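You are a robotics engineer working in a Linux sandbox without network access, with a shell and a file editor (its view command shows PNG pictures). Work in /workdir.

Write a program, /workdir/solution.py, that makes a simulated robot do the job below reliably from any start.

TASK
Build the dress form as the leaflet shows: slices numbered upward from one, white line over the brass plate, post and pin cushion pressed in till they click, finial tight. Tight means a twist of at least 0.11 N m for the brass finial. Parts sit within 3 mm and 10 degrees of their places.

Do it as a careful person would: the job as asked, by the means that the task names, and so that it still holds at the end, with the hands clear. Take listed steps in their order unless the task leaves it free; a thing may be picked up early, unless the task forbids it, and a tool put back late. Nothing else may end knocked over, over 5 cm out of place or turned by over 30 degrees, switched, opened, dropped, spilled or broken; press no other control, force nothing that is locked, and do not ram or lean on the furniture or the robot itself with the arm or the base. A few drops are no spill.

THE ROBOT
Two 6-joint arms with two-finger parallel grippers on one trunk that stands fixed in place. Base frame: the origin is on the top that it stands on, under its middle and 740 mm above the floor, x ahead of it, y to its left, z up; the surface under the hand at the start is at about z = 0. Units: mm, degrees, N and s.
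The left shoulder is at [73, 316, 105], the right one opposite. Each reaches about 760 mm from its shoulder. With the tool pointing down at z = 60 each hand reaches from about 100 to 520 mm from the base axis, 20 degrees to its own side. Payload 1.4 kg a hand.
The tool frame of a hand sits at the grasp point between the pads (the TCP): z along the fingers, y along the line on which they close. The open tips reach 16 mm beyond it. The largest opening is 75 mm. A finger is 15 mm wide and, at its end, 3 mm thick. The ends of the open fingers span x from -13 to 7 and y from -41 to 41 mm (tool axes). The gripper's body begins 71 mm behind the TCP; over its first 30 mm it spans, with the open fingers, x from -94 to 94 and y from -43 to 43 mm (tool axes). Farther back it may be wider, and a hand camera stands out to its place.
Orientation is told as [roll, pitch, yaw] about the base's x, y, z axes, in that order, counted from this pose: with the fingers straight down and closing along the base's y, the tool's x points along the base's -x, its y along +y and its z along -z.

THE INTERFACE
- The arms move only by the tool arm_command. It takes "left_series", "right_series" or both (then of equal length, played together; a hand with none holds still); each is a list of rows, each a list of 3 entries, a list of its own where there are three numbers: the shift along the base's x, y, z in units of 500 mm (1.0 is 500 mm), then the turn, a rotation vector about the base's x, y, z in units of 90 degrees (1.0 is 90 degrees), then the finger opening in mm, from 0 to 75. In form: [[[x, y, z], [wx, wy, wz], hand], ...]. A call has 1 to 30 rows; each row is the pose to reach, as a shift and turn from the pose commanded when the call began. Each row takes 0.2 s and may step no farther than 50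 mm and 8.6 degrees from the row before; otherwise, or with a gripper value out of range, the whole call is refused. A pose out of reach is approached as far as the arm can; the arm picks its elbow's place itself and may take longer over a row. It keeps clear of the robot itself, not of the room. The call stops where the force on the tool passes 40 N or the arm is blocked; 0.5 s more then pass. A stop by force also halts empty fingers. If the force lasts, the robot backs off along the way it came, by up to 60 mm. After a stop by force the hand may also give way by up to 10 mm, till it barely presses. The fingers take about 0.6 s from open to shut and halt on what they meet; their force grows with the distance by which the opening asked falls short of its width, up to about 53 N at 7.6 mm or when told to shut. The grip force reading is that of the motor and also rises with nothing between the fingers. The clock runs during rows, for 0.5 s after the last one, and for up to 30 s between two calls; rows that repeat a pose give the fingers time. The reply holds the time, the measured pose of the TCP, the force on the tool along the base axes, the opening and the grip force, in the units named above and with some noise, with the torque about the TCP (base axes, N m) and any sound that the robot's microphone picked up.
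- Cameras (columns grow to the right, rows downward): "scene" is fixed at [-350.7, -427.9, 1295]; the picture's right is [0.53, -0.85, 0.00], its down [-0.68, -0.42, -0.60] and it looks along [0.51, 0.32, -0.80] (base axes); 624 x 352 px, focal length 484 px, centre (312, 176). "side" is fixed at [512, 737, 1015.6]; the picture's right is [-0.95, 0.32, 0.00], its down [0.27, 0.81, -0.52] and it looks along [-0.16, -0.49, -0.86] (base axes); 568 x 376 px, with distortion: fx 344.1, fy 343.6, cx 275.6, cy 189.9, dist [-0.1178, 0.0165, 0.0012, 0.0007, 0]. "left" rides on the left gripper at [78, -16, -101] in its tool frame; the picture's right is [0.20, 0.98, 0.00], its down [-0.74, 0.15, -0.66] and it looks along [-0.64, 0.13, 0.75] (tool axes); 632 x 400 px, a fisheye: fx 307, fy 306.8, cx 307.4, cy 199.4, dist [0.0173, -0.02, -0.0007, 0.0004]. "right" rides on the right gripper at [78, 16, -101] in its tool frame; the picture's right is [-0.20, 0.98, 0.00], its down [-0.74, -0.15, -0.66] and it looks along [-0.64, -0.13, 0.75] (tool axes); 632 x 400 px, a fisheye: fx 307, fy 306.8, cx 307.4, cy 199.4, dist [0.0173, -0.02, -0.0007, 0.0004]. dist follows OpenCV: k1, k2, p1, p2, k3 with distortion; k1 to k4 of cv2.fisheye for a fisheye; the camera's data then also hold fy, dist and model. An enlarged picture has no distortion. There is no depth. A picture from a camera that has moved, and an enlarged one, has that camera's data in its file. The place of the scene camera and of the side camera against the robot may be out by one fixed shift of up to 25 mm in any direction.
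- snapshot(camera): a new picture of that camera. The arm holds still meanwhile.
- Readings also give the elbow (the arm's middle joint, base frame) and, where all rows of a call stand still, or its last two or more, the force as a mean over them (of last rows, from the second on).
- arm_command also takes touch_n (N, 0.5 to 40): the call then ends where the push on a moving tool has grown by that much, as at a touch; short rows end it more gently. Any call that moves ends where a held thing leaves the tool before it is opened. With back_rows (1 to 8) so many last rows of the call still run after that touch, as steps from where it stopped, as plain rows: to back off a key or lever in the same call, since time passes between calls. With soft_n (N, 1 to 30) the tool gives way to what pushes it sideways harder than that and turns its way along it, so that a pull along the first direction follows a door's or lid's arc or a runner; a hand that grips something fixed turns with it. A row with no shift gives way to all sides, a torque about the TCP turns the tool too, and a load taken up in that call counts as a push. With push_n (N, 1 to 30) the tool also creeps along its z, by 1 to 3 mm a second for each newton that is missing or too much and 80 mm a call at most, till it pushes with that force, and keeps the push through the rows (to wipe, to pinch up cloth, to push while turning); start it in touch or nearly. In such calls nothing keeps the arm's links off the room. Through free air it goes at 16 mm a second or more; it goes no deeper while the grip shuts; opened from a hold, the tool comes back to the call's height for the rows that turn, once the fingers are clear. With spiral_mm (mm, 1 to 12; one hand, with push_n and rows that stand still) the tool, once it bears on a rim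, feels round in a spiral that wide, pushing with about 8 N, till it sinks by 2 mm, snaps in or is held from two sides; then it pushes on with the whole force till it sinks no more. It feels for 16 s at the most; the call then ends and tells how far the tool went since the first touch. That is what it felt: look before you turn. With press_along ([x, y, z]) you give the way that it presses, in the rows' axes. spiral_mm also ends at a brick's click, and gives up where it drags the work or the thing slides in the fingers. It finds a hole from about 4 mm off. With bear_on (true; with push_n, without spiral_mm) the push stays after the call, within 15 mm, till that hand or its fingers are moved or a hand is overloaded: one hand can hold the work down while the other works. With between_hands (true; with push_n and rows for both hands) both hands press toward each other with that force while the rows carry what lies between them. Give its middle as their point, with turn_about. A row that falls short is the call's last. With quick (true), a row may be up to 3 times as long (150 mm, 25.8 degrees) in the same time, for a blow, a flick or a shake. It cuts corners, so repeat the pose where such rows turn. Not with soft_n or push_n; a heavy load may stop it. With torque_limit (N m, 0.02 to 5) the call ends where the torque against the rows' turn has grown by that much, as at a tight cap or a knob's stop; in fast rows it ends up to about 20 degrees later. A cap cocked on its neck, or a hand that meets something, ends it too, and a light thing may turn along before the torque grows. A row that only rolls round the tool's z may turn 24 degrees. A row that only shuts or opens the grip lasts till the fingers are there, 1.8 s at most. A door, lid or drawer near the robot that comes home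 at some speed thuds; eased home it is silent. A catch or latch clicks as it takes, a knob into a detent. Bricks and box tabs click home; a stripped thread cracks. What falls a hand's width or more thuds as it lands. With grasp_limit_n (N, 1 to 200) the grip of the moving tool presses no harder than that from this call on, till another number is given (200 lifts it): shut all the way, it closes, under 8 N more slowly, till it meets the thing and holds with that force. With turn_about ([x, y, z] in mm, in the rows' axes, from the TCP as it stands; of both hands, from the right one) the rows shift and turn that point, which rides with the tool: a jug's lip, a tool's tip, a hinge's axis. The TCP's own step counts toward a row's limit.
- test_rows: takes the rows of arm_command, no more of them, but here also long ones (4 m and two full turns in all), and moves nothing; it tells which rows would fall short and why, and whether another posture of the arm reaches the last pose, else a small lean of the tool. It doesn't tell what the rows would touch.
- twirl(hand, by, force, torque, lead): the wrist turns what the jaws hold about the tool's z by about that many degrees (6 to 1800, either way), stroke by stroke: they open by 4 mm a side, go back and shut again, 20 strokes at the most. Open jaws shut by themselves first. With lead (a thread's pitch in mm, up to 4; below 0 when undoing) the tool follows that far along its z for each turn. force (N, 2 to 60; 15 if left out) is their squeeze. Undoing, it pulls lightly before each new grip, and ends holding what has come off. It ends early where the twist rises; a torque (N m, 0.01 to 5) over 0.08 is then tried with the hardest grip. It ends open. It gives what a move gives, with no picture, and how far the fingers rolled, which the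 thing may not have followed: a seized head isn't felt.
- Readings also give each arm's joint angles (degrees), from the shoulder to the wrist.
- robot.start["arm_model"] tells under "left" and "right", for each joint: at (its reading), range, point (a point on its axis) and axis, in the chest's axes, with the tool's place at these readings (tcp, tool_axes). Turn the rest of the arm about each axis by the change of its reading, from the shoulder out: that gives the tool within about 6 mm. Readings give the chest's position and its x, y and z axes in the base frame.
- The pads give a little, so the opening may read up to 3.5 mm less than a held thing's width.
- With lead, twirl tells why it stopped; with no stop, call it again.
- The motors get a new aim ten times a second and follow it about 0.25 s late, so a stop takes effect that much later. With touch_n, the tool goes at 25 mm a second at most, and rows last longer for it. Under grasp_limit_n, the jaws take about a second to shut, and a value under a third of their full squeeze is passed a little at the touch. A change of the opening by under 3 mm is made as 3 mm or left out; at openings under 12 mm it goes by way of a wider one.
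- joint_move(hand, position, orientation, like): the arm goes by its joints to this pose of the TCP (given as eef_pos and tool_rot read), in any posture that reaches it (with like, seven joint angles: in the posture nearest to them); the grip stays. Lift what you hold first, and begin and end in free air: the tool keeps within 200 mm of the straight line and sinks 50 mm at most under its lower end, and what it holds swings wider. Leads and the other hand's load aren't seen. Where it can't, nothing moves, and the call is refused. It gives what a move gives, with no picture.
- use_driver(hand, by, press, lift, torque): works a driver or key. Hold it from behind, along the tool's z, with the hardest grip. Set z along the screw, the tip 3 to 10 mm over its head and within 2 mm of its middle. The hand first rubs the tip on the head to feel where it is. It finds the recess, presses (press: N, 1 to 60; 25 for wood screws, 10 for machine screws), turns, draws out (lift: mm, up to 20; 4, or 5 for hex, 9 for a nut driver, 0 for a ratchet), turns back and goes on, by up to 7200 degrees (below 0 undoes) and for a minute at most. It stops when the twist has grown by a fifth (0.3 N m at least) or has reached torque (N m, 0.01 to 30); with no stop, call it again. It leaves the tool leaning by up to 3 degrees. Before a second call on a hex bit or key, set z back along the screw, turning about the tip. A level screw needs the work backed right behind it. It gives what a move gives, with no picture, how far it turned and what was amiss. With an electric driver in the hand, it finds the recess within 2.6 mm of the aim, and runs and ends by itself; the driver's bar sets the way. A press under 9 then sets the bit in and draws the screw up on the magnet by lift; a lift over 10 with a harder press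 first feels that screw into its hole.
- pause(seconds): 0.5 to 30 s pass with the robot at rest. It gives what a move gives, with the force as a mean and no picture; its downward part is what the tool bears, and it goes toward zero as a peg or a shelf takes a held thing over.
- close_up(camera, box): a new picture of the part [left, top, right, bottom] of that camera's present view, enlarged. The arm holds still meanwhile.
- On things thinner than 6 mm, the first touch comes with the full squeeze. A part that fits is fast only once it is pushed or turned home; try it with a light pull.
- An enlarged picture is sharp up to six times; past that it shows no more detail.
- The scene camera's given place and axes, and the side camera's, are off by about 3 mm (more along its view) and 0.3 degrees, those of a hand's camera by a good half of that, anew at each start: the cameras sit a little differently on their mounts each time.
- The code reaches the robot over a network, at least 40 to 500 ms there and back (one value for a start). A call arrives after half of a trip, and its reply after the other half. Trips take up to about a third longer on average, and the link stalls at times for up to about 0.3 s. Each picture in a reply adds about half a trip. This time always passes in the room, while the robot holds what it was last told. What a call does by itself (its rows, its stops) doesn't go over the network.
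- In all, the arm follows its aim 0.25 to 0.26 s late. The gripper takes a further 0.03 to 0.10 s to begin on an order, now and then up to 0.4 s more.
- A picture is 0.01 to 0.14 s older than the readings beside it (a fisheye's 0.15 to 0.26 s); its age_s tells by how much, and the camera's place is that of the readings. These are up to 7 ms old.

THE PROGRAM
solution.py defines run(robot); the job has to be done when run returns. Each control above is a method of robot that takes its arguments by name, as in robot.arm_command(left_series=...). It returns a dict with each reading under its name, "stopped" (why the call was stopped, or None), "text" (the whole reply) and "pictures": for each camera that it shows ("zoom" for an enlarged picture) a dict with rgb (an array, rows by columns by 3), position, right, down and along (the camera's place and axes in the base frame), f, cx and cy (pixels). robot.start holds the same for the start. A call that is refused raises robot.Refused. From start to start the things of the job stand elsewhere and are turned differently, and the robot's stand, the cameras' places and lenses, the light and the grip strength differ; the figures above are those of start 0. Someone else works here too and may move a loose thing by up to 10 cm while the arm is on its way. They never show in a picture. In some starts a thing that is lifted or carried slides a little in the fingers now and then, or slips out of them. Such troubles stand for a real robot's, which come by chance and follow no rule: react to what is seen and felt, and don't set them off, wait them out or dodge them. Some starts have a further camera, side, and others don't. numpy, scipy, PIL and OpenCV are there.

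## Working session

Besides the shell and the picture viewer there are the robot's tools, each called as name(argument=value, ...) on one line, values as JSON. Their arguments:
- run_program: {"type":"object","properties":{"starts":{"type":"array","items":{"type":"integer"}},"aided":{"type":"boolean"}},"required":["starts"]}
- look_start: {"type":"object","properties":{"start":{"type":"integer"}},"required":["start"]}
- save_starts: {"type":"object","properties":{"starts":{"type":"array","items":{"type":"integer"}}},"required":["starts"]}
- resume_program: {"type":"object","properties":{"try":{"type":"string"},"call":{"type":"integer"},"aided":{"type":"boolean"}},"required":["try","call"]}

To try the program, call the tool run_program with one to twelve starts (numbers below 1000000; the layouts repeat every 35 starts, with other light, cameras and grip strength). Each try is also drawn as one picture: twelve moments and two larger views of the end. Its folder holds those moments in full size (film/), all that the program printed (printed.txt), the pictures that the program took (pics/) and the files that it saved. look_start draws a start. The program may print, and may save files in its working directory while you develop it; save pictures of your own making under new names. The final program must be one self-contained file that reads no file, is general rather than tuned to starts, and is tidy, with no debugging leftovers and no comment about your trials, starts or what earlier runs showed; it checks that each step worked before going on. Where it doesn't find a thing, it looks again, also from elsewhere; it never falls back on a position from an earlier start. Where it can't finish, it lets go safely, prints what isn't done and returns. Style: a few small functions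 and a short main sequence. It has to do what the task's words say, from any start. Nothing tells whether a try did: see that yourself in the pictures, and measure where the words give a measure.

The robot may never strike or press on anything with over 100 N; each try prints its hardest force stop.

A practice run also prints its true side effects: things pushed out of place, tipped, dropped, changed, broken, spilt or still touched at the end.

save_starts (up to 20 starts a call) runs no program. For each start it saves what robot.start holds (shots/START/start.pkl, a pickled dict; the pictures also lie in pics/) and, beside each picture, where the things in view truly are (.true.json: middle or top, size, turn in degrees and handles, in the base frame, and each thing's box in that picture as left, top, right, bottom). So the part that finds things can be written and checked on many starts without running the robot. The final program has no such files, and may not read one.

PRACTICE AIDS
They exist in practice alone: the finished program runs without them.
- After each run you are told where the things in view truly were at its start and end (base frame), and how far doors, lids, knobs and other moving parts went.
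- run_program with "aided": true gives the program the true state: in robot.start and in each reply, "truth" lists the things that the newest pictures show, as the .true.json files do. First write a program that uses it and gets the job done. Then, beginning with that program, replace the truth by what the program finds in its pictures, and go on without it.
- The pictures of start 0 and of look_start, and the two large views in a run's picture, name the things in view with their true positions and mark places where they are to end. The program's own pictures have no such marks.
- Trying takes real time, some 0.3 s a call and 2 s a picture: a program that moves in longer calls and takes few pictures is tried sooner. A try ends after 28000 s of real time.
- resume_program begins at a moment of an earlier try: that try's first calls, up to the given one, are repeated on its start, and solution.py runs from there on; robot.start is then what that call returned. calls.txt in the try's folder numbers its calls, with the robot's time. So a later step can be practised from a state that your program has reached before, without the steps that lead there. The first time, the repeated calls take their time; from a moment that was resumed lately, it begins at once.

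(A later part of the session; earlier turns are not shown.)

```bash
cd /workdir && cat src/a_geom.py src/b_pic.py
```

```text
"""Builds the dress form with the two arms and their hand cameras.

Lengths are in mm, angles in degrees, poses are 4 x 4 matrices in the base frame.
"""
import itertools
from dataclasses import dataclass, field

import cv2
import numpy as np
from scipy import ndimage
from scipy.spatial import cKDTree
from scipy.spatial.transform import Rotation

UP = np.array([0.0, 0.0, 1.0])
DOWN = np.diag([-1.0, 1.0, -1.0])


class Failed(Exception):
    """A step did not work."""


# ---------------------------------------------------------------- geometry

def rot(vector):
    return Rotation.from_rotvec(np.array(vector, float), degrees=True).as_matrix()


def rotvec(matrix):
    return Rotation.from_matrix(matrix[..., :3, :3]).as_rotvec(degrees=True)


def frame(axes=np.eye(3), at=(0, 0, 0)):
    axes, at = np.asarray(axes, float), np.asarray(at, float)
    pose = np.zeros(np.broadcast_shapes(axes.shape[:-2], at.shape[:-1]) + (4, 4))
    pose[..., :3, :3], pose[..., :3, 3], pose[..., 3, 3] = axes, at, 1
    return pose


def inv(pose):
    return np.linalg.inv(pose)


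def apply(pose, points):
    return np.asarray(points, float) @ np.swapaxes(pose[..., :3, :3], -1, -2) + (
        pose[..., None, :3, 3] if pose.ndim > 2 else pose[:3, 3])


def shifted(pose, by):
    return frame(at=by) @ pose


def turned(pose, vector, about):
    return frame(rot(vector), about) @ frame(at=-np.asarray(about, float)) @ pose


def norm(v):
    return np.linalg.norm(v, axis=-1)


def unit(v):
    return v / (norm(v)[..., None] + 1e-12)


def wrap(angle, period=360):
    return (angle + period / 2) % period - period / 2


def heading(v):
    return np.degrees(np.arctan2(v[..., 1], v[..., 0]))


def toward(angle):
    a = np.radians(angle)
    return np.stack([np.cos(a), np.sin(a), 0 * a], -1)


def lean(pose):
    return np.degrees(np.arccos(np.clip(pose[2, 2], -1, 1)))


def apart(a, b):
    """Distance and angle between poses."""
    return norm(a[..., :3, 3] - b[..., :3, 3]), norm(rotvec(a @ inv(b)))


def flat(at, yaw=0.0):
    return frame(rot(UP * yaw), at)


def tool(at, azimuth, tilt=0.0, spin=0.0):
    """Hand pose whose fingers lean from straight down toward the azimuth; the camera trails them."""
    return frame(rot(UP * azimuth) @ rot([0, -tilt, 0]) @ rot(UP * spin) @ DOWN, at)


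def between(a, b, step=20.0, turn=6.0):
    """Poses along the straight way from a (left out) to b."""
    distance, angle = apart(a, b)
    count = int(max(distance / step, angle / turn)) + 1
    part = np.arange(1, count + 1)[:, None] / count
    return frame(rot(part * rotvec(b @ inv(a))) @ a[:3, :3], a[:3, 3] + part * (b[:3, 3] - a[:3, 3]))


def filled(corners, step):
    """Points spread over a box-like solid given by its 2 x 2 x 2 corners."""
    grid = np.array(corners, float)
    for axis in range(3):
        low, high = np.take(grid, [0], axis), np.take(grid, [1], axis)
        count = int(norm(high - low).max() / step) + 2
        grid = np.concatenate([low + (high - low) * t for t in np.linspace(0, 1, count)], axis)
    skin = np.ones(grid.shape[:3], bool)
    skin[1:-1, 1:-1, 1:-1] = False
    return grid[skin]


def box(xs, ys, zs):
    return np.array([[[(x, y, z) for z in zs] for y in ys] for x in xs], float)


# ---------------------------------------------------------------- the arm's build

SHOULDER = np.array([20.0, 0.0, 105.0])
UPPER_ARM, FOREARM, FOREARM_BEND, WRIST_LINK = 264.0, 252.2, 13.76, 74.0
WRIST_TO_TCP = np.array([44.0, 0.0, 166.3])
JOINT_LOW = np.array([-140.0, -88, 16, -88, -88, -118])
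JOINT_HIGH = np.array([140.0, 118, 175, 88, 88, 118])
JOINT_STIFFNESS = np.radians([80.0, 80, 80, 10, 10, 10])
FINGER_SECTIONS = [(16, -9, 3, 3), (6, -14, 6, 5), (-20, -36, 8, 12), (-48, -66, 10, 19),
                   (-62, -94, 11, 23), (-78, -94, 11, 23)]


def links(q, foot):
    """Shoulder, elbow, forearm end, wrist and tool pose for joint angles q."""
    q = np.asarray(q, float)
    swing = frame(rot(q[..., :1] * UP), foot)

    def pitched(angle):
        return frame(rot(angle[..., None] * [0, 1, 0]))

    shoulder = swing @ frame(at=SHOULDER) @ pitched(q[..., 1])
    elbow = shoulder @ frame(at=UP * UPPER_ARM) @ pitched(q[..., 2] - FOREARM_BEND)
    end = elbow @ frame(at=UP * FOREARM) @ pitched(q[..., 3] + FOREARM_BEND - 180)
    wrist = end @ frame(at=-UP * WRIST_LINK) @ frame(rot(q[..., 4:5] * [1, 0, 0]))
    hand = wrist @ frame(rot(q[..., 5:6] * UP) @ DOWN) @ frame(at=WRIST_TO_TCP)
    return shoulder, elbow, end, wrist, hand


def solve_joints(pose, foot):
    """Joint angles for a tool pose; nan where it is out of reach."""
    wrist = pose[..., :3, 3] - pose[..., :3, :3] @ WRIST_TO_TCP - foot
    yaw = heading(wrist)
    m = rot(-yaw[..., None] * UP) @ pose[..., :3, :3] @ DOWN
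    pitch = np.arctan2(m[..., 0, 2], m[..., 2, 2])
    out = norm(wrist[..., :2]) + WRIST_LINK * np.sin(pitch) - SHOULDER[0]
    high = wrist[..., 2] + WRIST_LINK * np.cos(pitch) - SHOULDER[2]
    cosine = (out ** 2 + high ** 2 - UPPER_ARM ** 2 - FOREARM ** 2) / (2 * UPPER_ARM * FOREARM)
    bend = np.arccos(np.where(np.abs(cosine) <= 1, cosine, np.nan))
    lift = np.arctan2(out, high) - np.arctan2(FOREARM * np.sin(bend), UPPER_ARM + FOREARM * np.cos(bend))
    bend = bend + np.radians(FOREARM_BEND)
    rest = [lift, bend, np.pi + pitch - lift - bend, np.arcsin(np.clip(-m[..., 1, 2], -1, 1)),
            np.arctan2(m[..., 1, 0], m[..., 1, 1])]
    return np.stack([yaw, *np.degrees(rest)], -1)


def finger_solids(gap):
    """Convex pieces of both fingers, in the tool frame."""
    return [np.array([[[(x, side * (gap / 2 + y), z) for y in (0, thick)] for x in (back, front)]
                      for z, back, front, thick in pair])
            for side in (-1, 1) for pair in zip(FINGER_SECTIONS, FINGER_SECTIONS[1:])]


PALM = box((-94, 12), (-45, 45), (-95, -71))
MOTOR = box((-85, -12), (-31, 31), (-195, -95))


# ---------------------------------------------------------------- pictures

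class Picture:
    """A picture of a hand camera with its lens and its calibrated pose."""

    def __init__(self, data, hand, joints, mount, gap):
        self.rgb = np.asarray(data["rgb"])
        self.hand, self.joints, self.gap = hand, joints, gap
        self.centre = np.array([data["cx"], data["cy"]]) - 0.5
        self.focal = np.array([data["f"], data.get("fy", data["f"])])
        self.lens = data["dist"] if data.get("model") == "fisheye" else None
        axes = Rotation.from_matrix(np.transpose([data["right"], data["down"], data["along"]]))
        self.read_pose = frame(axes.as_matrix(), data["position"])
        self.pose, self.mount = self.read_pose, mount
        self._free, self._smoothed = None, {}

    @property
    def eye(self):
        return self.pose[:3, 3]

    def bend(self, angle):
        return 1 + np.polyval([*self.lens[::-1], 0], angle ** 2)

    def pixels(self, local):
        if self.lens is None:
            plane = local[..., :2] / np.maximum(local[..., 2:], 1e-3)
        else:
            angle = np.minimum(np.arctan2(norm(local[..., :2]), local[..., 2]), 1.5)
            plane = unit(local[..., :2]) * (angle * self.bend(angle))[..., None]
        return np.clip(plane * self.focal + self.centre, -9000, 9000)

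    def project(self, points):
        return self.pixels(apply(inv(self.pose), points))

    def rays(self, pixels):
        """Directions in the camera's own axes."""
        plane = (np.asarray(pixels, float) - self.centre) / self.focal
        if self.lens is None:
            return unit(np.concatenate([plane, np.ones_like(plane[..., :1])], -1))
        angle = radius = norm(plane)
        for _ in range(6):
            angle = radius / self.bend(angle)
        return np.concatenate([unit(plane) * np.sin(angle)[..., None], np.cos(angle)[..., None]], -1)

    def cover(self, solids, margin):
        """Mask of the pixels that convex solids, given in the tool frame, take up."""
        mask = np.zeros(self.rgb.shape[:2], np.uint8)
        for solid in solids:
            outline = self.pixels(apply(inv(self.mount), filled(solid, 15)))
            cv2.fillConvexPoly(mask, cv2.convexHull(outline.astype(np.int32)), 1)
        return cv2.distanceTransform(1 - mask, cv2.DIST_L2, 3) <= margin * self.focal[0] / 130

    @property
    def free(self):
        """Mask of the pixels that show neither the gripper nor the lens's rim."""
        if self._free is None:
            self._free = ~self.cover(finger_solids(self.gap) + [PALM], 1.5)
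            if self.lens is not None:
                grid = np.indices(self._free.shape)[::-1].transpose(1, 2, 0)
                self._free &= norm(grid - self.centre) < self.focal[0]
            self._free[[0, 1, -2, -1]] = self._free[:, [0, 1, -2, -1]] = False
        return self._free

    def shows(self, pixels):
        height, width = self.free.shape
        u, v = np.moveaxis(np.rint(pixels).astype(int), -1, 0)
        return self.free[np.clip(v, 0, height - 1), np.clip(u, 0, width - 1)]

    def colours(self, pixels, image=None):
        """Colours at an array of pixels."""
        image = self.rgb if image is None else image
        where = np.asarray(pixels, np.float32)
        rows = where if where.ndim == 3 else where.reshape(-1, 1, 2)
        found = cv2.remap(image, rows, None, cv2.INTER_LINEAR, borderMode=cv2.BORDER_REPLICATE)
        return found.reshape(where.shape[:-1] + image.shape[2:]).astype(np.float32)

    def smoothed(self, pixels):
        """The picture on a logarithmic scale, blurred for sampling it in steps of so many pixels."""
        level = int(np.clip(round(np.log2(pixels)), 0, 4))
        if level not in self._smoothed:
            self._smoothed[level] = np.log(cv2.GaussianBlur(self.rgb.astype(np.float32), None, 0.6 * 2 ** level) + 25)
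        return self._smoothed[level]
```

```bash
cd /workdir && cat src/c_arm.py
```

```text
# ---------------------------------------------------------------- one arm

OFFSET, SAG, MOUNT_TURN, MOUNT_SHIFT, FOOT_SHIFT = slice(0, 6), 6, slice(7, 10), slice(10, 13), slice(13, 16)
ERROR_SPREAD = np.array([1.5, 1.5, 1.5, 4, 4, 4, 0.3, 0.2, 0.2, 0.2, 1.5, 1.5, 2.0, 6, 4, 4])


class Arm:
    """One arm: its readings, its calibration and its elementary moves.

    Poses going in and out are true poses; the calibration turns them into readings and back.
    """

    def __init__(self, robot, name):
        self.robot, self.name, self.reply = robot, name, robot.start
        self.foot = np.array([*robot.start["arm_model"][name]["point"][0][:2], 0.0])
        self.side = np.sign(self.foot[1])
        self.errors = np.zeros(len(ERROR_SPREAD))
        self.aim, self.gap, self.load = self.reading, 75.0, np.zeros((0, 3))
        self.fisheye = Picture(robot.start["pictures"][name], name, None, None, self.gap)
        self.given_mount = inv(self.reading) @ self.fisheye.read_pose
        self.sounds = ""

    def value(self, key):
        return np.array(self.reply[f"{self.name}_{key}"], float)

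    @property
    def reading(self):
        axes = Rotation.from_euler("xyz", self.value("tool_rot"), degrees=True).as_matrix()
        return frame(axes @ DOWN, self.value("eef_pos"))

    def read_joints(self, reading):
        return solve_joints(reading, self.foot)

    @property
    def joints(self):
        yaw, lift, _, bend, pitch, swing, spin = self.value("joint angles")
        q = self.read_joints(self.reading)
        told = np.array([-self.side * yaw, lift, bend, pitch, self.side * (swing - 90), self.side * spin])
        return q if np.abs(q - told).max() < 1 else told

    def slack(self, q, errors=None):
        """True joint angles less the read ones."""
        errors = self.errors if errors is None else errors
        reach = np.sin(np.radians(q[..., 1])) + 0.6 * np.sin(np.radians(q[..., 1] + q[..., 2] - FOREARM_BEND))
        return errors[OFFSET] + errors[SAG] * reach[..., None] * np.eye(6)[1]

    def true_pose(self, q, errors=None):
        errors = self.errors if errors is None else errors
        return links(q + self.slack(q, errors), self.foot + errors[FOOT_SHIFT])[-1]

    def mount(self, errors=None):
        errors = self.errors if errors is None else errors
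        return self.given_mount @ frame(rot(errors[MOUNT_TURN]), errors[MOUNT_SHIFT])

    @property
    def pose(self):
        return self.true_pose(self.joints)

    def joints_for(self, pose, margin=2.0):
        """Joint readings at which the tool truly has this pose; nan where there are none."""
        q = solve_joints(pose, self.foot + self.errors[FOOT_SHIFT])
        q = q - self.slack(q)
        inside = np.all((q > JOINT_LOW + margin) & (q < JOINT_HIGH - margin), -1)
        return np.where(inside[..., None], q, np.nan)

    def reaches(self, poses, margin=2.0):
        return bool(np.isfinite(self.joints_for(np.asarray(poses), margin)).all())

    def play(self, joints, rest=0, **options):
        """Commands a series of joint readings. Returns why it was stopped, or None."""
        if not np.isfinite(joints).all():
            raise Failed(f"a pose is out of the {self.name} arm's reach")
        poses = list(links(np.atleast_2d(joints), self.foot)[-1])
        return self.command(poses + poses[-1:] * rest, **options)

    def command(self, readings, **options):
        while len(readings):
            size = 1
            while size < min(30, len(readings)) and apart(readings[size], self.aim)[1] < 150:
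                size += 1
            part, readings = np.array(readings[:size]), readings[size:]
            rows = [[((pose[:3, 3] - self.aim[:3, 3]) / 500).tolist(),
                     (rotvec(pose @ inv(self.aim)) / 90).tolist(), float(self.gap)] for pose in part]
            self.reply = self.robot.arm_command(**{f"{self.name}_series": rows}, **options)
            self.sounds += " ".join(line for line in self.reply["text"].splitlines() if "sound" in line)
            if self.reply["stopped"]:
                self.aim = self.reading
                return self.reply["stopped"]
            self.aim = part[-1]
        return None

    def line(self, pose, step=15.0, rest=0, **options):
        """Moves straight to a pose."""
        start = self.true_pose(self.read_joints(self.aim))
        start = start if np.isfinite(start).all() else self.pose
        return self.play(self.joints_for(between(start, pose, step), margin=-1), rest, **options)

    def settle(self, pose, within=0.7, tries=6):
        """Comes to rest at a nearby pose in free air, making up for the joints' friction."""
        for _ in range(tries):
            distance, angle = apart(self.pose, pose)
            if distance < within and angle < within:
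                break
            self.aim = self.reading
            self.line(pose, rest=1)
        self.aim = self.reading

    def grip(self, gap, force=200):
        self.gap = gap
        self.command([self.aim] * 2, grasp_limit_n=force)
        return float(self.value("finger_gap"))

    def place_camera(self, picture):
        read = links(picture.joints, self.foot)[-1]
        picture.pose = self.true_pose(picture.joints) @ self.mount() @ inv(read @ self.given_mount) @ picture.read_pose
        picture.mount = inv(self.true_pose(picture.joints)) @ picture.pose
        return picture

    def picture(self, data):
        return self.place_camera(Picture(data, self.name, self.joints, None, float(self.value("finger_gap"))))

    def snapshot(self):
        return self.picture(self.robot.snapshot(camera=self.name)["pictures"][self.name])

    def close_up(self, point, radius):
        """An enlarged picture of what lies within a radius of a point."""
        local = apply(inv(self.pose @ self.mount()), point)
        height, width = self.fisheye.rgb.shape[:2]
        half = np.clip(self.fisheye.focal[0] * radius / norm(local), 53, 150)
        u, v = np.clip(self.fisheye.pixels(local), half, [width - half, height - half])
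        corners = [int(u - half), int(v - half), int(u + half), int(v + half)]
        return self.picture(self.robot.close_up(camera=self.name, box=corners)["pictures"]["zoom"])

    def hand_points(self, gap):
        """Points on the hand's surface, in the tool frame."""
        camera = apply(self.mount(), filled(box((-12, 12), (-12, 12), (-24, 0)), 8))
        stalk = np.linspace([-15, 0, -135], camera.mean(0), 12)
        solids = [filled(solid, 9) for solid in finger_solids(gap) + [PALM]] + [filled(MOTOR, 16)]
        return np.concatenate(solids + [camera, stalk + [0, 5, 5], stalk + [0, -5, 5]])

    def body_points(self, q, hand):
        """Points on the arm and on the hand, one set for each row of joint readings."""
        shoulder, elbow, end, wrist, pose = links(q + self.slack(q), self.foot + self.errors[FOOT_SHIFT])
        return np.concatenate([apply(shoulder, UPPER_POINTS), apply(elbow, FORE_POINTS),
                               apply(end, WRIST_POINTS), apply(pose, hand)], -2)


UPPER_POINTS = filled(box((-32, 32), (-32, 32), (90, 300)), 22)
FORE_POINTS = filled(box((-55, 45), (-32, 32), (0, 280)), 22)
WRIST_POINTS = filled(box((-30, 85), (-32, 32), (-105, 0)), 22)


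# ---------------------------------------------------------------- free space

class Ground:
    """Heights of everything on the table, on a grid; the arms keep above it."""

    CELL, CORNER, SHAPE = 2.0, np.array([-120.0, -900.0]), (480, 1050)
    PLACES = np.moveaxis(np.indices(SHAPE), 0, -1) * CELL + CORNER

    def __init__(self, heights=None):
        self.heights = np.zeros(self.SHAPE, np.float32) if heights is None else heights.astype(np.float32)

    @classmethod
    def cells(cls, points):
        index = np.rint((np.asarray(points)[..., :2] - cls.CORNER) / cls.CELL).astype(int)
        return np.clip(index[..., 0], 0, cls.SHAPE[0] - 1), np.clip(index[..., 1], 0, cls.SHAPE[1] - 1)

    def at(self, points):
        return self.heights[self.cells(points)]

    def with_solid(self, points):
        """The ground with the outline of these points raised to the highest of them."""
        heights, mask = self.heights.copy(), np.zeros(self.SHAPE, np.uint8)
        cv2.fillConvexPoly(mask, cv2.convexHull(np.stack(self.cells(points)[::-1], -1).astype(np.int32)), 1)
        heights[mask > 0] = np.maximum(heights[mask > 0], np.max(np.asarray(points)[:, 2]))
        return Ground(heights)

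    def with_points(self, points, radius):
        heights = np.zeros(self.SHAPE, np.float32)
        np.maximum.at(heights, self.cells(points), points[:, 2])
        return Ground(np.maximum(self.heights, Ground(heights).grown(radius).heights))

    def grown(self, radius, higher=0.0):
        size = 2 * int(round(radius / self.CELL)) + 1
        return Ground(cv2.dilate(self.heights, cv2.getStructuringElement(cv2.MORPH_ELLIPSE, (size, size))) + higher)

    def clearance(self, points):
        return (points[..., 2] - self.at(points)).min(-1)


def joint_steps(a, b, size):
    count = int(np.max(np.abs(b - a) * [1.5, 1.3, 1.2, 0.8, 0.7, 0.6]) / size) + 1
    return a + (b - a) * np.arange(1, count + 1)[:, None] / count


def find_path(start, goal, is_free, rng):
    """Waypoints in joint space between two free postures, by two trees that grow toward each other."""
    def passes(a, b):
        return is_free(joint_steps(a, b, 2.0)).all()

    low = np.minimum(np.minimum(start, goal) - 10, [start[0] - 20, -70, 50, 20, -30, -60])
    high = np.maximum(np.maximum(start, goal) + 10, [start[0] + 20, 30, 150, 84, 30, 60])
    low, high = np.maximum(low, JOINT_LOW + 3), np.minimum(high, JOINT_HIGH - 3)
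    trees = [[[start]], [[goal]]]
    path = [start, goal] if passes(start, goal) else None
    for turn in range(1500):
        if path:
            break
        grow, meet = trees[turn % 2], trees[1 - turn % 2]
        wish = rng.uniform(low, high)
        branch = min(grow, key=lambda way: norm(way[-1] - wish))
        step = branch[-1] + (wish - branch[-1]) * min(1, rng.uniform(10, 60) / norm(wish - branch[-1]))
        if passes(branch[-1], step):
            grow.append(branch + [step])
            other = min(meet, key=lambda way: norm(way[-1] - step))
            if passes(step, other[-1]):
                path = (grow[-1] + other[::-1])[::-1 if turn % 2 else 1]
    if path is None:
        raise Failed("no free way for the arm")
    for _ in range(30 if len(path) > 2 else 0):
        fine = [start] + [q for a, b in zip(path, path[1:]) for q in joint_steps(a, b, 12.0)]
        i, j = sorted(rng.choice(len(fine), 2, replace=False))
        if passes(fine[i], fine[j]):
            path = fine[:i + 1] + fine[j:]
    return path


def row_steps(path, foot):
    """Cuts a joint path into evenly long rows that the arm accepts."""
    fine = np.concatenate([path[:1]] + [joint_steps(a, b, 0.4) for a, b in zip(path, path[1:])])
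    poses = links(fine, foot)[-1]
    distance, angle = apart(poses[1:], poses[:-1])
    progress = np.concatenate([[0], np.cumsum(np.maximum(distance / 36, angle / 6.8))])
    count = int(progress[-1]) + 1
    marks = np.concatenate([[0.4], np.arange(1, count), [count - 0.4, count]]) * progress[-1] / count
    return fine[np.minimum(np.searchsorted(progress, marks), len(fine) - 1)]


def travel(arm, goal, ground):
    """Moves the arm, with what it holds, through free air to a pose."""
    start, end = arm.joints, arm.joints_for(goal)
    if not np.isfinite(end).all():
        raise Failed(f"a pose is out of the {arm.name} arm's reach")
    hand = np.concatenate([arm.hand_points(float(arm.value("finger_gap"))), arm.hand_points(arm.gap), arm.load]
                          if not len(arm.load) else [arm.hand_points(float(arm.value("finger_gap"))), arm.load])
    for margin in (24, 16, 10, 5, 2, 0):
        padded = ground.grown(margin, margin)

        def is_free(q):
            return padded.clearance(arm.body_points(q, hand)) > 0

        if is_free(np.array([start, end])).all():
            path = find_path(start, end, is_free, np.random.default_rng(0))
            arm.aim = arm.reading
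            stopped = arm.play(row_steps(np.array(path), arm.foot), rest=2)
            if stopped:
                raise Failed(f"the {arm.name} arm was stopped on its way: {stopped}")
            return
    raise Failed(f"no room for the {arm.name} arm")
```

```bash
cd /workdir && cat src/d_cal.py src/e_fit.py
```

```text
# ---------------------------------------------------------------- calibration

def features(picture):
    grey = cv2.cvtColor(picture.rgb, cv2.COLOR_RGB2GRAY)
    mask = cv2.erode(picture.free.astype(np.uint8), np.ones((11, 11), np.uint8))
    spots, looks = cv2.SIFT_create(1200, contrastThreshold=0.015, enable_precise_upscale=True).detectAndCompute(grey, mask)
    if len(spots) < 8:
        return np.zeros((0, 3)), np.zeros((0, 128), np.float32)
    return picture.rays([spot.pt for spot in spots]), np.sqrt(looks / looks.sum(1, keepdims=True))


def matches(one, other):
    """Index pairs of features that look alike and fit one relative camera pose."""
    if min(len(one[0]), len(other[0])) < 12:
        return []
    alike = one[1] @ other[1].T
    second, best = np.sqrt(np.maximum(0, 2 - 2 * np.partition(alike, -2, 1)[:, -2:])).T
    pairs = np.stack([np.arange(len(alike)), alike.argmax(1)], 1)[best < 0.75 * second]
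    if len(pairs) < 12:
        return []
    a, b = one[0][pairs[:, 0]], other[0][pairs[:, 1]]
    _, good = cv2.findEssentialMat(a[:, :2] / a[:, 2:], b[:, :2] / b[:, 2:], np.eye(3), cv2.RANSAC, 0.99, 0.004, 120)
    return pairs[good[:, 0] > 0] if good is not None and good.sum() >= 12 else []


def crossing(eyes, rays):
    """The point nearest to some rays."""
    across = np.eye(3) - rays[:, :, None] * rays[:, None, :]
    return np.linalg.solve(across.sum(0) + 1e-6 * np.eye(3), np.einsum("nij,nj->i", across, eyes))


def tracks(pictures):
    """Points seen in several pictures, and their sightings as picture index, point index and ray."""
    found = [features(picture) for picture in pictures]
    group = {}
    for i, j in itertools.combinations(range(len(pictures)), 2):
        for a, b in matches(found[i], found[j]):
            joined = group.get((i, a), {(i, a)}) | group.get((j, b), {(j, b)})
            if len({index for index, _ in joined}) == len(joined):
                group.update({member: joined for member in joined})
    points, sightings = [], []
    for members in sorted({tuple(sorted(members)) for members in group.values() if len(members) > 2}):
        eyes = np.array([pictures[i].eye for i, _ in members])
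        rays = np.array([pictures[i].pose[:3, :3] @ found[i][0][k] for i, k in members])
        point = crossing(eyes, rays)
        agree = (unit(point - eyes) * rays).sum(1) > np.cos(0.16)
        if agree.sum() > 2 and norm(point - eyes).min() > 90:
            sightings += [(i, len(points), *found[i][0][k]) for (i, k), ok in zip(members, agree) if ok]
            points.append(point)
    if len(points) < 60:
        raise Failed("too few landmarks to calibrate the arms")
    sightings = np.array(sightings)
    return np.array(points), sightings[:, 0].astype(int), sightings[:, 1].astype(int), sightings[:, 2:]


def camera_slopes(arm, q, errors):
    """A camera's pose and how it shifts and turns with each of the arm's errors."""
    poses = np.array([arm.true_pose(q, e) @ arm.mount(e) for e in np.vstack([errors, errors + 0.01 * np.eye(len(errors))])])
    return poses[0], np.hstack([poses[1:, :3, 3] - poses[0, :3, 3], rotvec(poses[1:] @ inv(poses[0]))]).T / 0.01


def calibrate(arms, pictures):
    """Finds the joint offsets and camera mounts that make the pictures agree. Returns well seen points."""
    points, shot, point, rays = tracks(pictures)
    first = unit(np.cross(rays, [0, 1, 0]))
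    sideways = np.stack([first, np.cross(rays, first)], 1) * pictures[0].focal[0]
    owner = [[arm.name for arm in arms].index(picture.hand) for picture in pictures]
    joints = [arms[k].read_joints(p.read_pose @ inv(arms[k].given_mount)) for k, p in zip(owner, pictures)]
    count, size = len(pictures), len(ERROR_SPREAD)
    shared = size * len(arms)
    spread = np.concatenate([np.tile(ERROR_SPREAD, len(arms)), np.full(6 * count, 0.14)])
    values = np.zeros(len(spread))
    for step in range(18):
        poses, slopes = np.zeros((count, 4, 4)), np.zeros((count, 6, len(values)))
        for i, k in enumerate(owner):
            errors, play = slice(size * k, size * (k + 1)), slice(shared + 6 * i, shared + 6 * i + 6)
            poses[i], slopes[i, :, errors] = camera_slopes(arms[k], joints[i] + values[play], values[errors])
            slopes[i, :, play] = slopes[i, :, errors][:, OFFSET]
        away = points[point] - poses[shot, :3, 3]
        across = np.einsum("nij,nkj->nik", sideways, poses[shot, :3, :3]) / norm(away)[:, None, None]
        miss = np.einsum("nij,nj->ni", across, away)
        by_point = across - miss[:, :, None] * away[:, None] / norm(away)[:, None, None] ** 2
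        by_camera = np.concatenate([-by_point, np.radians(np.cross(by_point, away[:, None]))], 2)
        weight = 4 / (1 + (norm(miss) / max(0.7, 20 * 0.65 ** step)) ** 2)
        camera_step, point_step = bundle_step(by_camera, by_point, miss, weight, shot, point,
                                              slopes.reshape(6 * count, -1), values, spread)
        values, points = values + camera_step, points + point_step
    for k, arm in enumerate(arms):
        arm.errors = values[size * k:size * (k + 1)]
    for picture, pose, k in zip(pictures, poses, owner):
        picture.pose, picture.mount, picture._free = pose, arms[k].mount(), None
    good = norm(miss) < 1.0
    if min(good[np.array(owner)[shot] == k].sum() for k in range(len(arms))) < 150:
        raise Failed("the pictures do not agree well enough to calibrate the arms")
    firmness = np.zeros((len(points), 3, 3))
    np.add.at(firmness, point[good], np.einsum("nij,nik->njk", by_point, by_point)[good])
    return points[(np.bincount(point[good], minlength=len(points)) > 2) & (np.linalg.eigvalsh(firmness)[:, 0] > 0.02)]


def bundle_step(by_camera, by_point, miss, weight, shot, point, slopes, values, spread):
    """One Gauss-Newton step for the calibration values and the points."""
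    cameras, count = len(slopes) // 6, point.max() + 1
    both = np.concatenate([by_camera, by_point], 2)
    square = np.einsum("n,nij,nik->njk", weight, both, both)
    pull = np.einsum("n,nij,ni->nj", weight, both, miss)
    cc, pp, cp = np.zeros((cameras, cameras, 6, 6)), np.zeros((count, 3, 3)), np.zeros((cameras, count, 6, 3))
    c, p = np.zeros((cameras, 6)), np.zeros((count, 3))
    for total, index, part in ((cc, (shot, shot), square[:, :6, :6]), (pp, point, square[:, 6:, 6:]),
                               (cp, (shot, point), square[:, :6, 6:]), (c, shot, pull[:, :6]), (p, point, pull[:, 6:])):
        np.add.at(total, index, part)
    loose = np.linalg.inv(pp + 1e-5 * np.eye(3))
    cc, coupled, cp = (m.transpose(0, 2, 1, 3).reshape(6 * cameras, -1) for m in (cc, cp @ loose, cp))
    matrix = slopes.T @ (cc - coupled @ cp.T) @ slopes + np.diag(spread ** -2.0)
    step = -np.linalg.solve(matrix, slopes.T @ (c.ravel() - coupled @ p.ravel()) + values / spread ** 2)
    return step, -np.einsum("nij,nj->ni", loose, p + (cp.T @ (slopes @ step)).reshape(-1, 3))


# azimuth, distance and height of the hand; its azimuth against that, tilt and spin
INNER_VIEWS = [(-55, 250, 160, 0, 6, -60), (-50, 350, 150, 0, 8, 90), (-45, 400, 190, 10, 18, 0),
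               (-40, 170, 160, 0, 6, 0), (-35, 200, 160, 0, 6, -85), (-25, 350, 150, 0, 10, 0),
               (-20, 280, 290, 10, 40, 0), (-15, 290, 165, -60, 22, -20), (-5, 330, 150, 0, 7, -95),
               (0, 300, 290, -25, 44, 0), (-5, 280, 165, 50, 22, 20), (0, 340, 150, 0, 9, 0), (0, 150, 160, 0, 7, 0)]
OUTER_VIEWS = [(20, 330, 150, 0, 9, 0), (40, 170, 160, 0, 6, 0), (50, 350, 150, 0, 8, 95), (50, 420, 190, 0, 20, 0),
               (75, 420, 170, 0, 14, 0), (80, 380, 150, 0, 10, -90), (80, 200, 160, 0, 6, 0), (95, 170, 150, 0, 6, 60)]


def view_poses(arm, views):
    return [tool(arm.foot + distance * toward(arm.side * azimuth) + UP * height,
                 arm.side * (azimuth + off), tilt, arm.side * spin)
            for azimuth, distance, height, off, tilt, spin in views]


def robot_ground(ground, other):
    """The ground with the trunk, the arms' feet and the other arm on it."""
    ground = ground.with_points(np.array([[0, 0, 900.0]]), 38).with_points(np.array([[0, 0, 130.0]]), 62)
    feet = np.array([other.foot, other.foot * [1, -1, 1]])
    ground = ground.with_points(feet + UP * 110, 44).with_points(feet + UP * 12 - [25, 0, 0], 62)
    return ground.with_points(other.body_points(other.joints[None], other.hand_points(75.0))[0], 20)


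def survey(arm, poses, ground):
    pictures = []
    for pose in poses:
        travel(arm, pose, ground)
        pictures.append(arm.snapshot())
    return pictures


# ---------------------------------------------------------------- fitting known shapes to pictures
# A shape is a table of samples: point, tangent (zero on a smooth wall), the normals of the two faces
# that meet there, and 1 or -1 where the left side is known to be brighter or darker.

def edge(corners, normal=UP, other=None, bright=0, step=2.0):
    """Samples along straight lines."""
    corners, rows = np.array(corners, float), []
    for a, b in zip(corners, corners[1:]):
        count = max(2, int(norm(b - a) / step))
        rows += [[*(a + (b - a) * (i + 0.5) / count), *unit(b - a), *normal, *(normal if other is None else other), bright]
                 for i in range(count)]
    return np.array(rows)


def patch(xs, ys, z, bright, step=1.5):
    """The rim of a rectangle that is brighter or darker than the face it lies on."""
    return edge([(xs[i], ys[j], z) for i, j in ((0, 0), (1, 0), (1, 1), (0, 1), (0, 0))], bright=bright, step=step)


def oval(z, front, back=None, side=None, power=2.0):
    """A level, counter-clockwise outline around the z axis."""
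    x, y, _ = toward(np.arange(0.0, 360, 5)).T
    sizes = np.where(x > 0, front, back or front), side or front
    radius = (np.abs(x) ** power + np.abs(y) ** power) ** (-1 / power)
    return np.stack([x * radius * sizes[0], y * radius * sizes[1], 0 * x + z], 1)


def along(outline):
    return unit(np.roll(outline, -1, -2) - np.roll(outline, 1, -2))


def rim(outline, normal, other, bright=0):
    every = max(1, round(1.5 / norm(outline[1] - outline[0])))
    columns = np.broadcast_arrays(outline, along(outline), normal, other)
    return np.hstack([*columns, np.full((len(outline), 1), bright)])[::every]


def loft(outlines):
    """Samples of the solid between outlines, given from the bottom up."""
    rings = np.array(outlines)
    walls = unit(np.cross(along(rings[:-1] + rings[1:]), rings[1:] - rings[:-1]))
    faces = [-UP, *walls, UP]
    rows = [rim(ring, below, above) for ring, below, above in zip(rings, faces, faces[1:])
            if np.mean(np.sum(below * above, -1)) < 0.8]
    for low, high, wall in zip(rings, rings[1:], walls):
        count = int(norm(high - low).mean() / 1.5) + 1
        rows += [np.hstack([low + (high - low) * (i + 0.5) / count, 0 * wall, wall, wall, 0 * wall[:, :1]])
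                 for i in range(count)]
    return np.concatenate(rows)


def in_sight(shape, eye, discs):
    """The samples that show as an edge from the eye, with their tangents; discs (z, radius) may hide them."""
    points, tangents, normal, other = np.split(shape[:, :12], 4, 1)
    view = unit(eye - points)
    facing = np.maximum(np.sum(normal * view, 1), np.sum(other * view, 1))
    smooth = ~tangents.any(1)
    seen = np.where(smooth, np.abs(facing) < 0.045, facing > 0.04)
    for z, radius in discs:
        way = (z - points[:, 2]) / (view[:, 2] + 1e-9)
        seen &= (way < 0.1) | (norm((points + way[:, None] * view)[:, :2]) > radius)
    across = unit(np.where(smooth[:, None], normal, np.cross(view, tangents)))
    return points[seen], across[seen], np.cross(across, view)[seen], shape[seen, 12]


def edge_offsets(model, pose, picture, reach):
    """Where the picture has each edge of the model: points, directions across, offsets (mm), and clarity."""
    points, across, ahead, bright = in_sight(model.shape, apply(inv(pose), picture.eye), model.discs)
    points, across, ahead = apply(pose, points), across @ pose[:3, :3].T, ahead @ pose[:3, :3].T
    pixels = picture.project(np.array([points, points + across, points + ahead]))
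    keep = picture.shows(pixels[0])
    if keep.sum() < 8:
        return np.zeros((0, 3)), np.zeros((0, 3)), np.zeros(0), np.zeros(0)
    at, by_across, by_ahead = pixels[0, keep], pixels[1, keep] - pixels[0, keep], pixels[2, keep] - pixels[0, keep]
    scale = np.median(norm(by_across))
    step = max(reach / 10, 0.35 / scale)
    offsets = np.arange(-12, 13) * step
    line = at[:, None] + offsets[:, None] * by_across[:, None]
    image = picture.smoothed(step * scale)
    colours = np.mean([picture.colours(line + side * by_ahead[:, None], image) for side in (-0.6, 0, 0.6)], 0)
    change = colours[:, 2:] - colours[:, :-2]
    strength = np.where(bright[keep, None], bright[keep, None] * change.sum(2) / 1.7, norm(change)).clip(0)
    strength *= picture.shows(line[:, 1:-1]) * max(1, 1 / (step * scale))
    rows = np.arange(len(at))
    best = 1 + (np.sqrt(strength) * np.exp(-(offsets[1:-1] / (12 * step)) ** 2))[:, 1:-1].argmax(1)
    before, peak, after = (strength[rows, best + i] for i in (-1, 0, 1))
    between_steps = np.clip((after - before) / np.maximum(2 * (2 * peak - before - after), 1e-6), -1, 1)
    clarity = peak ** 2 / (peak ** 2 + 0.08 ** 2) * (peak >= np.maximum(before, after))
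    return points[keep], across[keep], offsets[best + 1] + between_steps * step, clarity


def fit(model, pose, pictures, spread=(20, 20, 20, 30, 30, 30), reach=5.0):
    """Moves a model from a rough pose onto its edges. Returns the pose and the share of edges that are met.

    spread tells how far the rough pose may be out, as shifts and turns in the base's axes.
    """
    rough, firmness = pose, np.array(spread, float) ** -2.0
    grain = min(norm(pose[:3, 3] - picture.eye) / picture.focal[0] for picture in pictures)
    for span in np.geomspace(reach, min(reach, 1.0), 5).repeat(2):
        points, across, offsets, clarity = map(np.concatenate, zip(*(
            edge_offsets(model, pose, picture, span) for picture in pictures)))
        if len(points) < 12:
            return rough, 0.0
        slopes = np.hstack([across, np.radians(np.cross(points - pose[:3, 3], across))])
        gone = np.concatenate([pose[:3, 3] - rough[:3, 3], rotvec(pose @ inv(rough))])
        step, width = np.zeros(6), max(span / 4, grain / 2)
        for scale in (2 * width, width, width, width):
            weight = clarity / (1 + ((offsets - slopes @ step) / scale) ** 2) ** 2 / (9 * width ** 2)
            step = np.linalg.solve(slopes.T * weight @ slopes + np.diag(firmness),
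                                   slopes.T @ (weight * offsets) - firmness * gone)
        pose = shifted(turned(pose, step[3:], pose[:3, 3]), step[:3])
    return pose, float(np.mean(clarity * np.exp(-((offsets - slopes @ step) / max(0.6, 1.2 * grain)) ** 2)))
```

```bash
cd /workdir && cat devlib.py truth.py meas.py meas2.py mont.py; cat dev/survey.py dev/close.py dev/resume0.py
```

```text
import pickle, glob, os, numpy as np, cv2
import lib
from lib import *
from truth import truth
class R: pass
def mk(d):
    p=Picture.__new__(Picture); p.__dict__.update(d); p._smoothed={}; return p
def load(k, redo=False):
    cache=f'/workdir/data/cal{k}.pkl'
    f=sorted(glob.glob(f'/workdir/runs/*_start{k}/survey.pkl'))[0]
    start,ds=pickle.load(open(f,'rb'))
    r=R(); r.start=start
    arms=[Arm(r,'left'),Arm(r,'right')]
    if os.path.exists(cache) and not redo:
        errs,ds,points=pickle.load(open(cache,'rb'))
        for a,e in zip(arms,errs): a.errors=e
        pics=[mk(d) for d in ds]
    else:
        pics=[mk(d) for d in ds]
        points=calibrate(arms,pics)
        for p in pics: p._free=None
        pickle.dump(([a.errors for a in arms],[p.__dict__ for p in pics],points),open(cache,'wb'))
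    return arms,pics,points
def save(name,rgb):
    cv2.imwrite(f'/workdir/v/{name}.png',np.ascontiguousarray(np.clip(rgb,0,255).astype(np.uint8)[...,::-1]))
def mosaic(pics,xs,ys,z):
    P=np.stack([*np.meshgrid(xs,ys,indexing='ij'),np.full((len(xs),len(ys)),float(z))],-1)
    best=np.zeros(P.shape[:2]); img=np.zeros(P.shape,np.float32)
    for p in pics:
        px=p.project(P); d=P-p.eye
        res=p.focal[0]/norm(d)*np.abs(unit(d)[...,2])*p.shows(px)
        m=res>best; img[m]=p.colours(px)[m]; best=np.maximum(best,res)
    return img

class M:
    def __init__(s,shape,discs=()): s.shape,s.discs=shape,discs
def draw(model,pose,pic,size=None,crop=None):
    im=pic.rgb.copy(); k=1
    pts=in_sight(model.shape,apply(inv(pose),pic.eye),model.discs)[0]
    px=pic.project(apply(pose,pts))
    if crop:
        c=pic.project(apply(pose,model.shape[:,:3].mean(0))); h=max(12,crop*pic.focal[0]/norm(pose[:3,3]-pic.eye)); k=size/(2*h)
        A=np.array([[k,0,size/2-k*c[0]],[0,k,size/2-k*c[1]]]); im=cv2.warpAffine(im,A,(size,size),flags=cv2.INTER_CUBIC); px=px@A[:,:2].T+A[:,2]
    elif size:
        k=size/im.shape[1]; im=cv2.resize(im,None,fx=k,fy=k,interpolation=cv2.INTER_AREA); px=(px+.5)*k-.5
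    for u,v in px: cv2.circle(im,(int(u*16),int(v*16)),16,(0,255,255),-1,cv2.LINE_AA,4)
    return im
def sheet(name,ims,C):
    ims=list(ims)
    while len(ims)%C: ims.append(0*ims[0])
    save(name,np.vstack([np.hstack(ims[i:i+C]) for i in range(0,len(ims),C)]))
def text(im,s,row=0):
    cv2.putText(im,s,(3,13+14*row),0,.45,(255,255,0),1,cv2.LINE_AA); return im
np.set_printoptions(suppress=True,linewidth=220,precision=2)
import json,glob,numpy as np
def truth(k):
    best={}
    out=[]
    for f in sorted(glob.glob(f'/workdir/shots/{k}/pics/*.true.json')):
        for t in json.load(open(f))['things']:
            key=(t['name'],tuple(t['centre']))
            if key not in best: best[key]=t
    return list(best.values())
from devlib import *
log={k:[mk(d) for d in v] for k,v in pickle.load(open('runs/009_start0/close.pkl','rb')).items()}
def measure(build,params,pose,pics,free,reaches=(4,3,2,2,1.5,1,1,.7,.7),each=True):
    """shape params + common pose + per-picture pose jitter; uses numeric derivative of sample points"""
    params=np.array(params,float); n=len(params); poses=[pose]*len(pics); base=pose
    jit=np.zeros((len(pics),6))
    for reach in reaches:
        model=build(params); N=n+6+6*len(pics); A=np.zeros((N,N)); b=np.zeros(N); rows=[]
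        D=[]
        for k in range(n):
            q=params.copy(); q[k]+=1e-4; s2=build(q).shape
            D.append((s2[:,:3]-model.shape[:,:3])/1e-4 if len(s2)==len(model.shape) else 0*model.shape[:,:3])
        for i,p in enumerate(pics):
            T=shifted(turned(base,jit[i,3:],base[:3,3]),jit[i,:3])
            pts,ac,off,cl=edge_offsets(model,T,p,reach)
            if not len(pts): continue
            idx=cKDTree(apply(T,model.shape[:,:3])).query(pts)[1]
            J=np.zeros((len(pts),N))
            for k in range(n): J[:,k]=np.sum(D[k][idx]@T[:3,:3].T*ac,1)
            J[:,n:n+6]=J[:,n+6+6*i:n+12+6*i]=np.hstack([ac,np.radians(np.cross(pts-T[:3,3],ac))])
            rows.append((J,off,cl))
        J,off,cl=map(np.concatenate,zip(*rows)); step=np.zeros(N)
        firm=np.r_[np.array(free,float)**-2.,[1e-2]*3,[1e-2]*3,np.tile([1/.6**2]*3+[1/.2**2]*3,len(pics))]
        for sc in (reach/2,reach/4,reach/4,reach/4):
            w=cl/(1+((off-J@step)/sc)**2)**2/(reach/4)**2/4
            step=np.linalg.solve(J.T*w@J+np.diag(firm),J.T@(w*off)-firm*np.r_[np.zeros(n+6),jit.ravel()])
        params+=step[:n]; base=shifted(turned(base,step[n+3:n+6],base[:3,3]),step[n:n+3]); jit+=step[n+6:].reshape(-1,6)
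    return params,base,[shifted(turned(base,j[3:],base[:3,3]),j[:3]) for j in jit]
if __name__=='__main__':
    P={5:(445,570,0,-64),8:(382,480,8,179),4:(378,384,8,-1),2:(340,260,8,-10),10:(150,184,0,-176),12:(460,108,0,21),7:(138,60,0,13),3:(368,-30,8,-1),9:(365,-126,8,-1),1:(245,-78,8,53),11:(258,-217,8,179),6:(505,-152,8,160)}
    S=[(84,54),(84,54),(84,54),(79,51),(70,45),(61,41),(66,46),(72,54),(76,55),(82,53),(84,46),(84,37),(52,34)]
    def pattern(p):
        h,l,c,e,w,s=p
        return M(np.concatenate([patch((-h,h),(-h,h),13,-1,1.49),patch((-l,l),(-c-l,-c+l),13,1,1.49),edge([(e,w,13),(s,w,13),(s,-w,13),(e,-w,13)],bright=1,step=1.49)]))
    ims=[];out={}
    for k in range(1,13):
        x,y,z,yaw=P[k]; pics=log[f's{k}']
        best=None
        for c in (16,18,20,22,24):
          for l in (7.5,9):
            for dx,dy in ((0,0),(4,0),(-4,0),(0,4),(0,-4)):
              T,s=fit(pattern([5.3,l,c,14,2,7.3]),flat((x+dx,y+dy,z),yaw-90),pics,(9,9,1,2,2,5))
              if best is None or s>best[0]: best=s,T,c,l
        s,T,c,l=best
        p,T,Ts=measure(pattern,[5.3,l,c,14,2,7.3],T,pics,[1,1,1,1e-3,1,1],(1.5,1,1,.7,.7))
        print(k,round(s,2),p,T[:3,3],rotvec(T)); out[k]=p,T,Ts
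        ims.append(draw(pattern(p),Ts[0],pics[0],300))
    sheet('a',ims,6); pickle.dump(out,open('data/pat.pkl','wb'))
from meas import *
out=pickle.load(open('data/pat.pkl','rb'))
def pattern(h,l,c,e,w=2.13,s=7.35):
    return np.concatenate([patch((-h,h),(-h,h),13,-1,1.49),patch((-l,l),(-c-l,-c+l),13,1,1.49),edge([(e,w,13),(s,w,13),(s,-w,13),(e,-w,13)],bright=1,step=1.49)])
A=[41,42,42,39.4,34.7,29.5,30.3,33,35.7,37.7,40.8,41.8,25.6]
F=[23,24,24,24,22.5,20,21,25,31,30,22.5,17,15]
B=[27,29,29,27,22,19,20,21,22.5,23,23,20,16]
ims=[]
for k in range(1,13):
    p,T,Ts=out[k]; pics=log[f's{k}']
    pat=pattern(5.27,9.07 if k<12 else 7.57,(A[k]+6.3)/2,14)
    # each picture on its own
    Ts=[fit(M(pat),T,[q],(2,2,1,1,1,1),4)[0] for q in pics]
    print(k,'jit',[np.round(t[:3,3]-T[:3,3],1).tolist() for t in Ts])
    pp=[]
    for q,t in zip(pics,Ts):
        q2=mk(q.__dict__); q2.pose=T@inv(t)@q.pose; pp.append(q2)
    def top(x): return M(np.concatenate([pat,rim(oval(13,*x[:3],power=x[3]),UP,UP)]))
    x,T2,_=measure(top,[F[k],B[k],A[k],2.3],T,pp,[3,3,1,.1],(5,4,3,2,1.5,1,.7))
    def bot(y):
        s=loft([oval(0,*y[:3],power=2.3),oval(13,*x[:3],power=x[3])]); return M(np.concatenate([pat,s[s[:,3:6].any(1)]]))
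    y,T3,Ts=measure(bot,[F[k-1],B[k-1],A[k-1]],T2,pp,[2,2,2],(3,3,2,1.5,1,.7))
    F[k],B[k]=x[:2]
    print('   bottom',y,'top',x)
    ims+=[text(draw(bot(y),Ts[i],pp[i],300,52),str(k)) for i in (1,2)]
sheet('a',ims,6)
import sys, cv2, numpy as np
def mont(files,out,cols=2,scale=1.0):
    ims=[cv2.imread(f) if isinstance(f,str) else f for f in files]
    ims=[cv2.resize(i,None,fx=scale,fy=scale,interpolation=cv2.INTER_CUBIC if scale>1 else cv2.INTER_AREA) if scale!=1 else i for i in ims]
    h=max(i.shape[0] for i in ims); w=max(i.shape[1] for i in ims)
    rows=(len(ims)+cols-1)//cols
    M=np.zeros((rows*h,cols*w,3),np.uint8)
    for k,i in enumerate(ims):
        M[k//cols*h:k//cols*h+i.shape[0],k%cols*w:k%cols*w+i.shape[1]]=i
    cv2.imwrite(out,M)
if __name__=='__main__':
    mont(sys.argv[4:],sys.argv[1],int(sys.argv[2]),float(sys.argv[3]))
def run(robot):
    import pickle, time
    arms = [Arm(robot, "left"), Arm(robot, "right")]
    ground = Ground(40 + 2 * np.maximum(0, Ground.PLACES[..., 0] - 480))
    ys = [t["centre"][1] for t in robot.start["truth"]]
    middle = (min(ys) + max(ys)) / 2
    pictures = []
    for arm, other in (arms, arms[::-1]):
        poses = view_poses(arm, INNER_VIEWS) + [p for p in view_poses(arm, OUTER_VIEWS) if abs(p[1, 3] - middle) < 480]
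        pictures += survey(arm, poses, robot_ground(ground, other))
    for p in pictures:
        p._free = None
    pickle.dump((robot.start, [p.__dict__ for p in pictures]), open("survey.pkl", "wb"))
def run(robot):
    import pickle, sys
    start, _ = pickle.load(open("/workdir/runs/007_start0/survey.pkl", "rb"))
    now, robot.start = robot.start, start
    arms = [Arm(robot, "left"), Arm(robot, "right")]
    for arm, e in zip(arms, pickle.load(open("/workdir/data/cal0.pkl", "rb"))[0]):
        arm.errors, arm.reply = e, now
        arm.aim = arm.reading
    X, Y = np.moveaxis(Ground.PLACES, -1, 0)
    ground = Ground(45 + 2 * np.maximum(0, X - 500) * (abs(Y - 130) < 235) + 900 * (X > 700) + 900 * (Y < -650))
    things = [dict(s5=(445, 570, 8, 50), s8=(382, 480, 15, 50), s4=(378, 384, 15, 50), ring=(463, 330, 12, 25), collar=(578, 373, 5, 25),
                   cushion=(255, 386, 18, 32), s2=(340, 260, 15, 50), s10=(150, 184, 7, 50), tip=(503, 262, 25, 30), post=(503, 385, 25, 140),
                   foot=(505, 505, 25, 30), base=(330, 130, 10, 100), socket=(330, 110, 25, 50), s12=(460, 108, 7, 50), s7=(138, 60, 7, 50)),
              dict(s3=(368, -30, 15, 50), s9=(365, -126, 15, 50), s1=(245, -78, 15, 50), s11=(258, -217, 15, 50), neck=(316, -279, 14, 25),
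                   s6=(505, -152, 15, 50), finial=(462, -220, 20, 28), stem=(595, -306, 15, 36), socket=(330, 110, 25, 50))]
    log = {}
    for k in (1, 0):
        arm, other = arms[k], arms[1 - k]
        here = robot_ground(ground, other)
        padded = here.grown(12, 12)
        for name, (x, y, z, radius) in things[k].items():
            point = np.array([x, y, z], float)
            radial = heading(point - arm.foot)
            for off, tilt, spin in ((0, 0, 0), (0, 35, 0), (60, 12, 35), (-60, 12, -35)):
                for distance in (75, 100, 130, 170, 220):
                    pose = tool(point, radial + off, tilt, spin)
                    pose = shifted(pose, -distance * pose[:3, 2])
                    q = arm.joints_for(pose)
                    if np.isfinite(q).all() and padded.clearance(arm.body_points(q[None], arm.hand_points(75)))[0] > 0:
                        travel(arm, pose, here)
                        picture = arm.close_up(point, radius)
                        log.setdefault(name, []).append(picture.__dict__)
                        if name in ("s4", "base"):
                            log.setdefault(name + "_wide", []).append(arm.snapshot().__dict__)
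                        break
        travel(arm, view_poses(arm, INNER_VIEWS)[-1], here)
        pickle.dump(log, open("close.pkl", "wb"))
    print({k: len(v) for k, v in log.items()})
def resumed(robot, k=0):
    import pickle, glob
    start, _ = pickle.load(open(sorted(glob.glob(f"/workdir/runs/*_start{k}/survey.pkl"))[0], "rb"))
    now, robot.start = robot.start, start
    arms = [Arm(robot, "left"), Arm(robot, "right")]
    for arm, e in zip(arms, pickle.load(open(f"/workdir/data/cal{k}.pkl", "rb"))[0]):
        arm.errors, arm.reply = e, now
        arm.aim = arm.reading
    return arms
```

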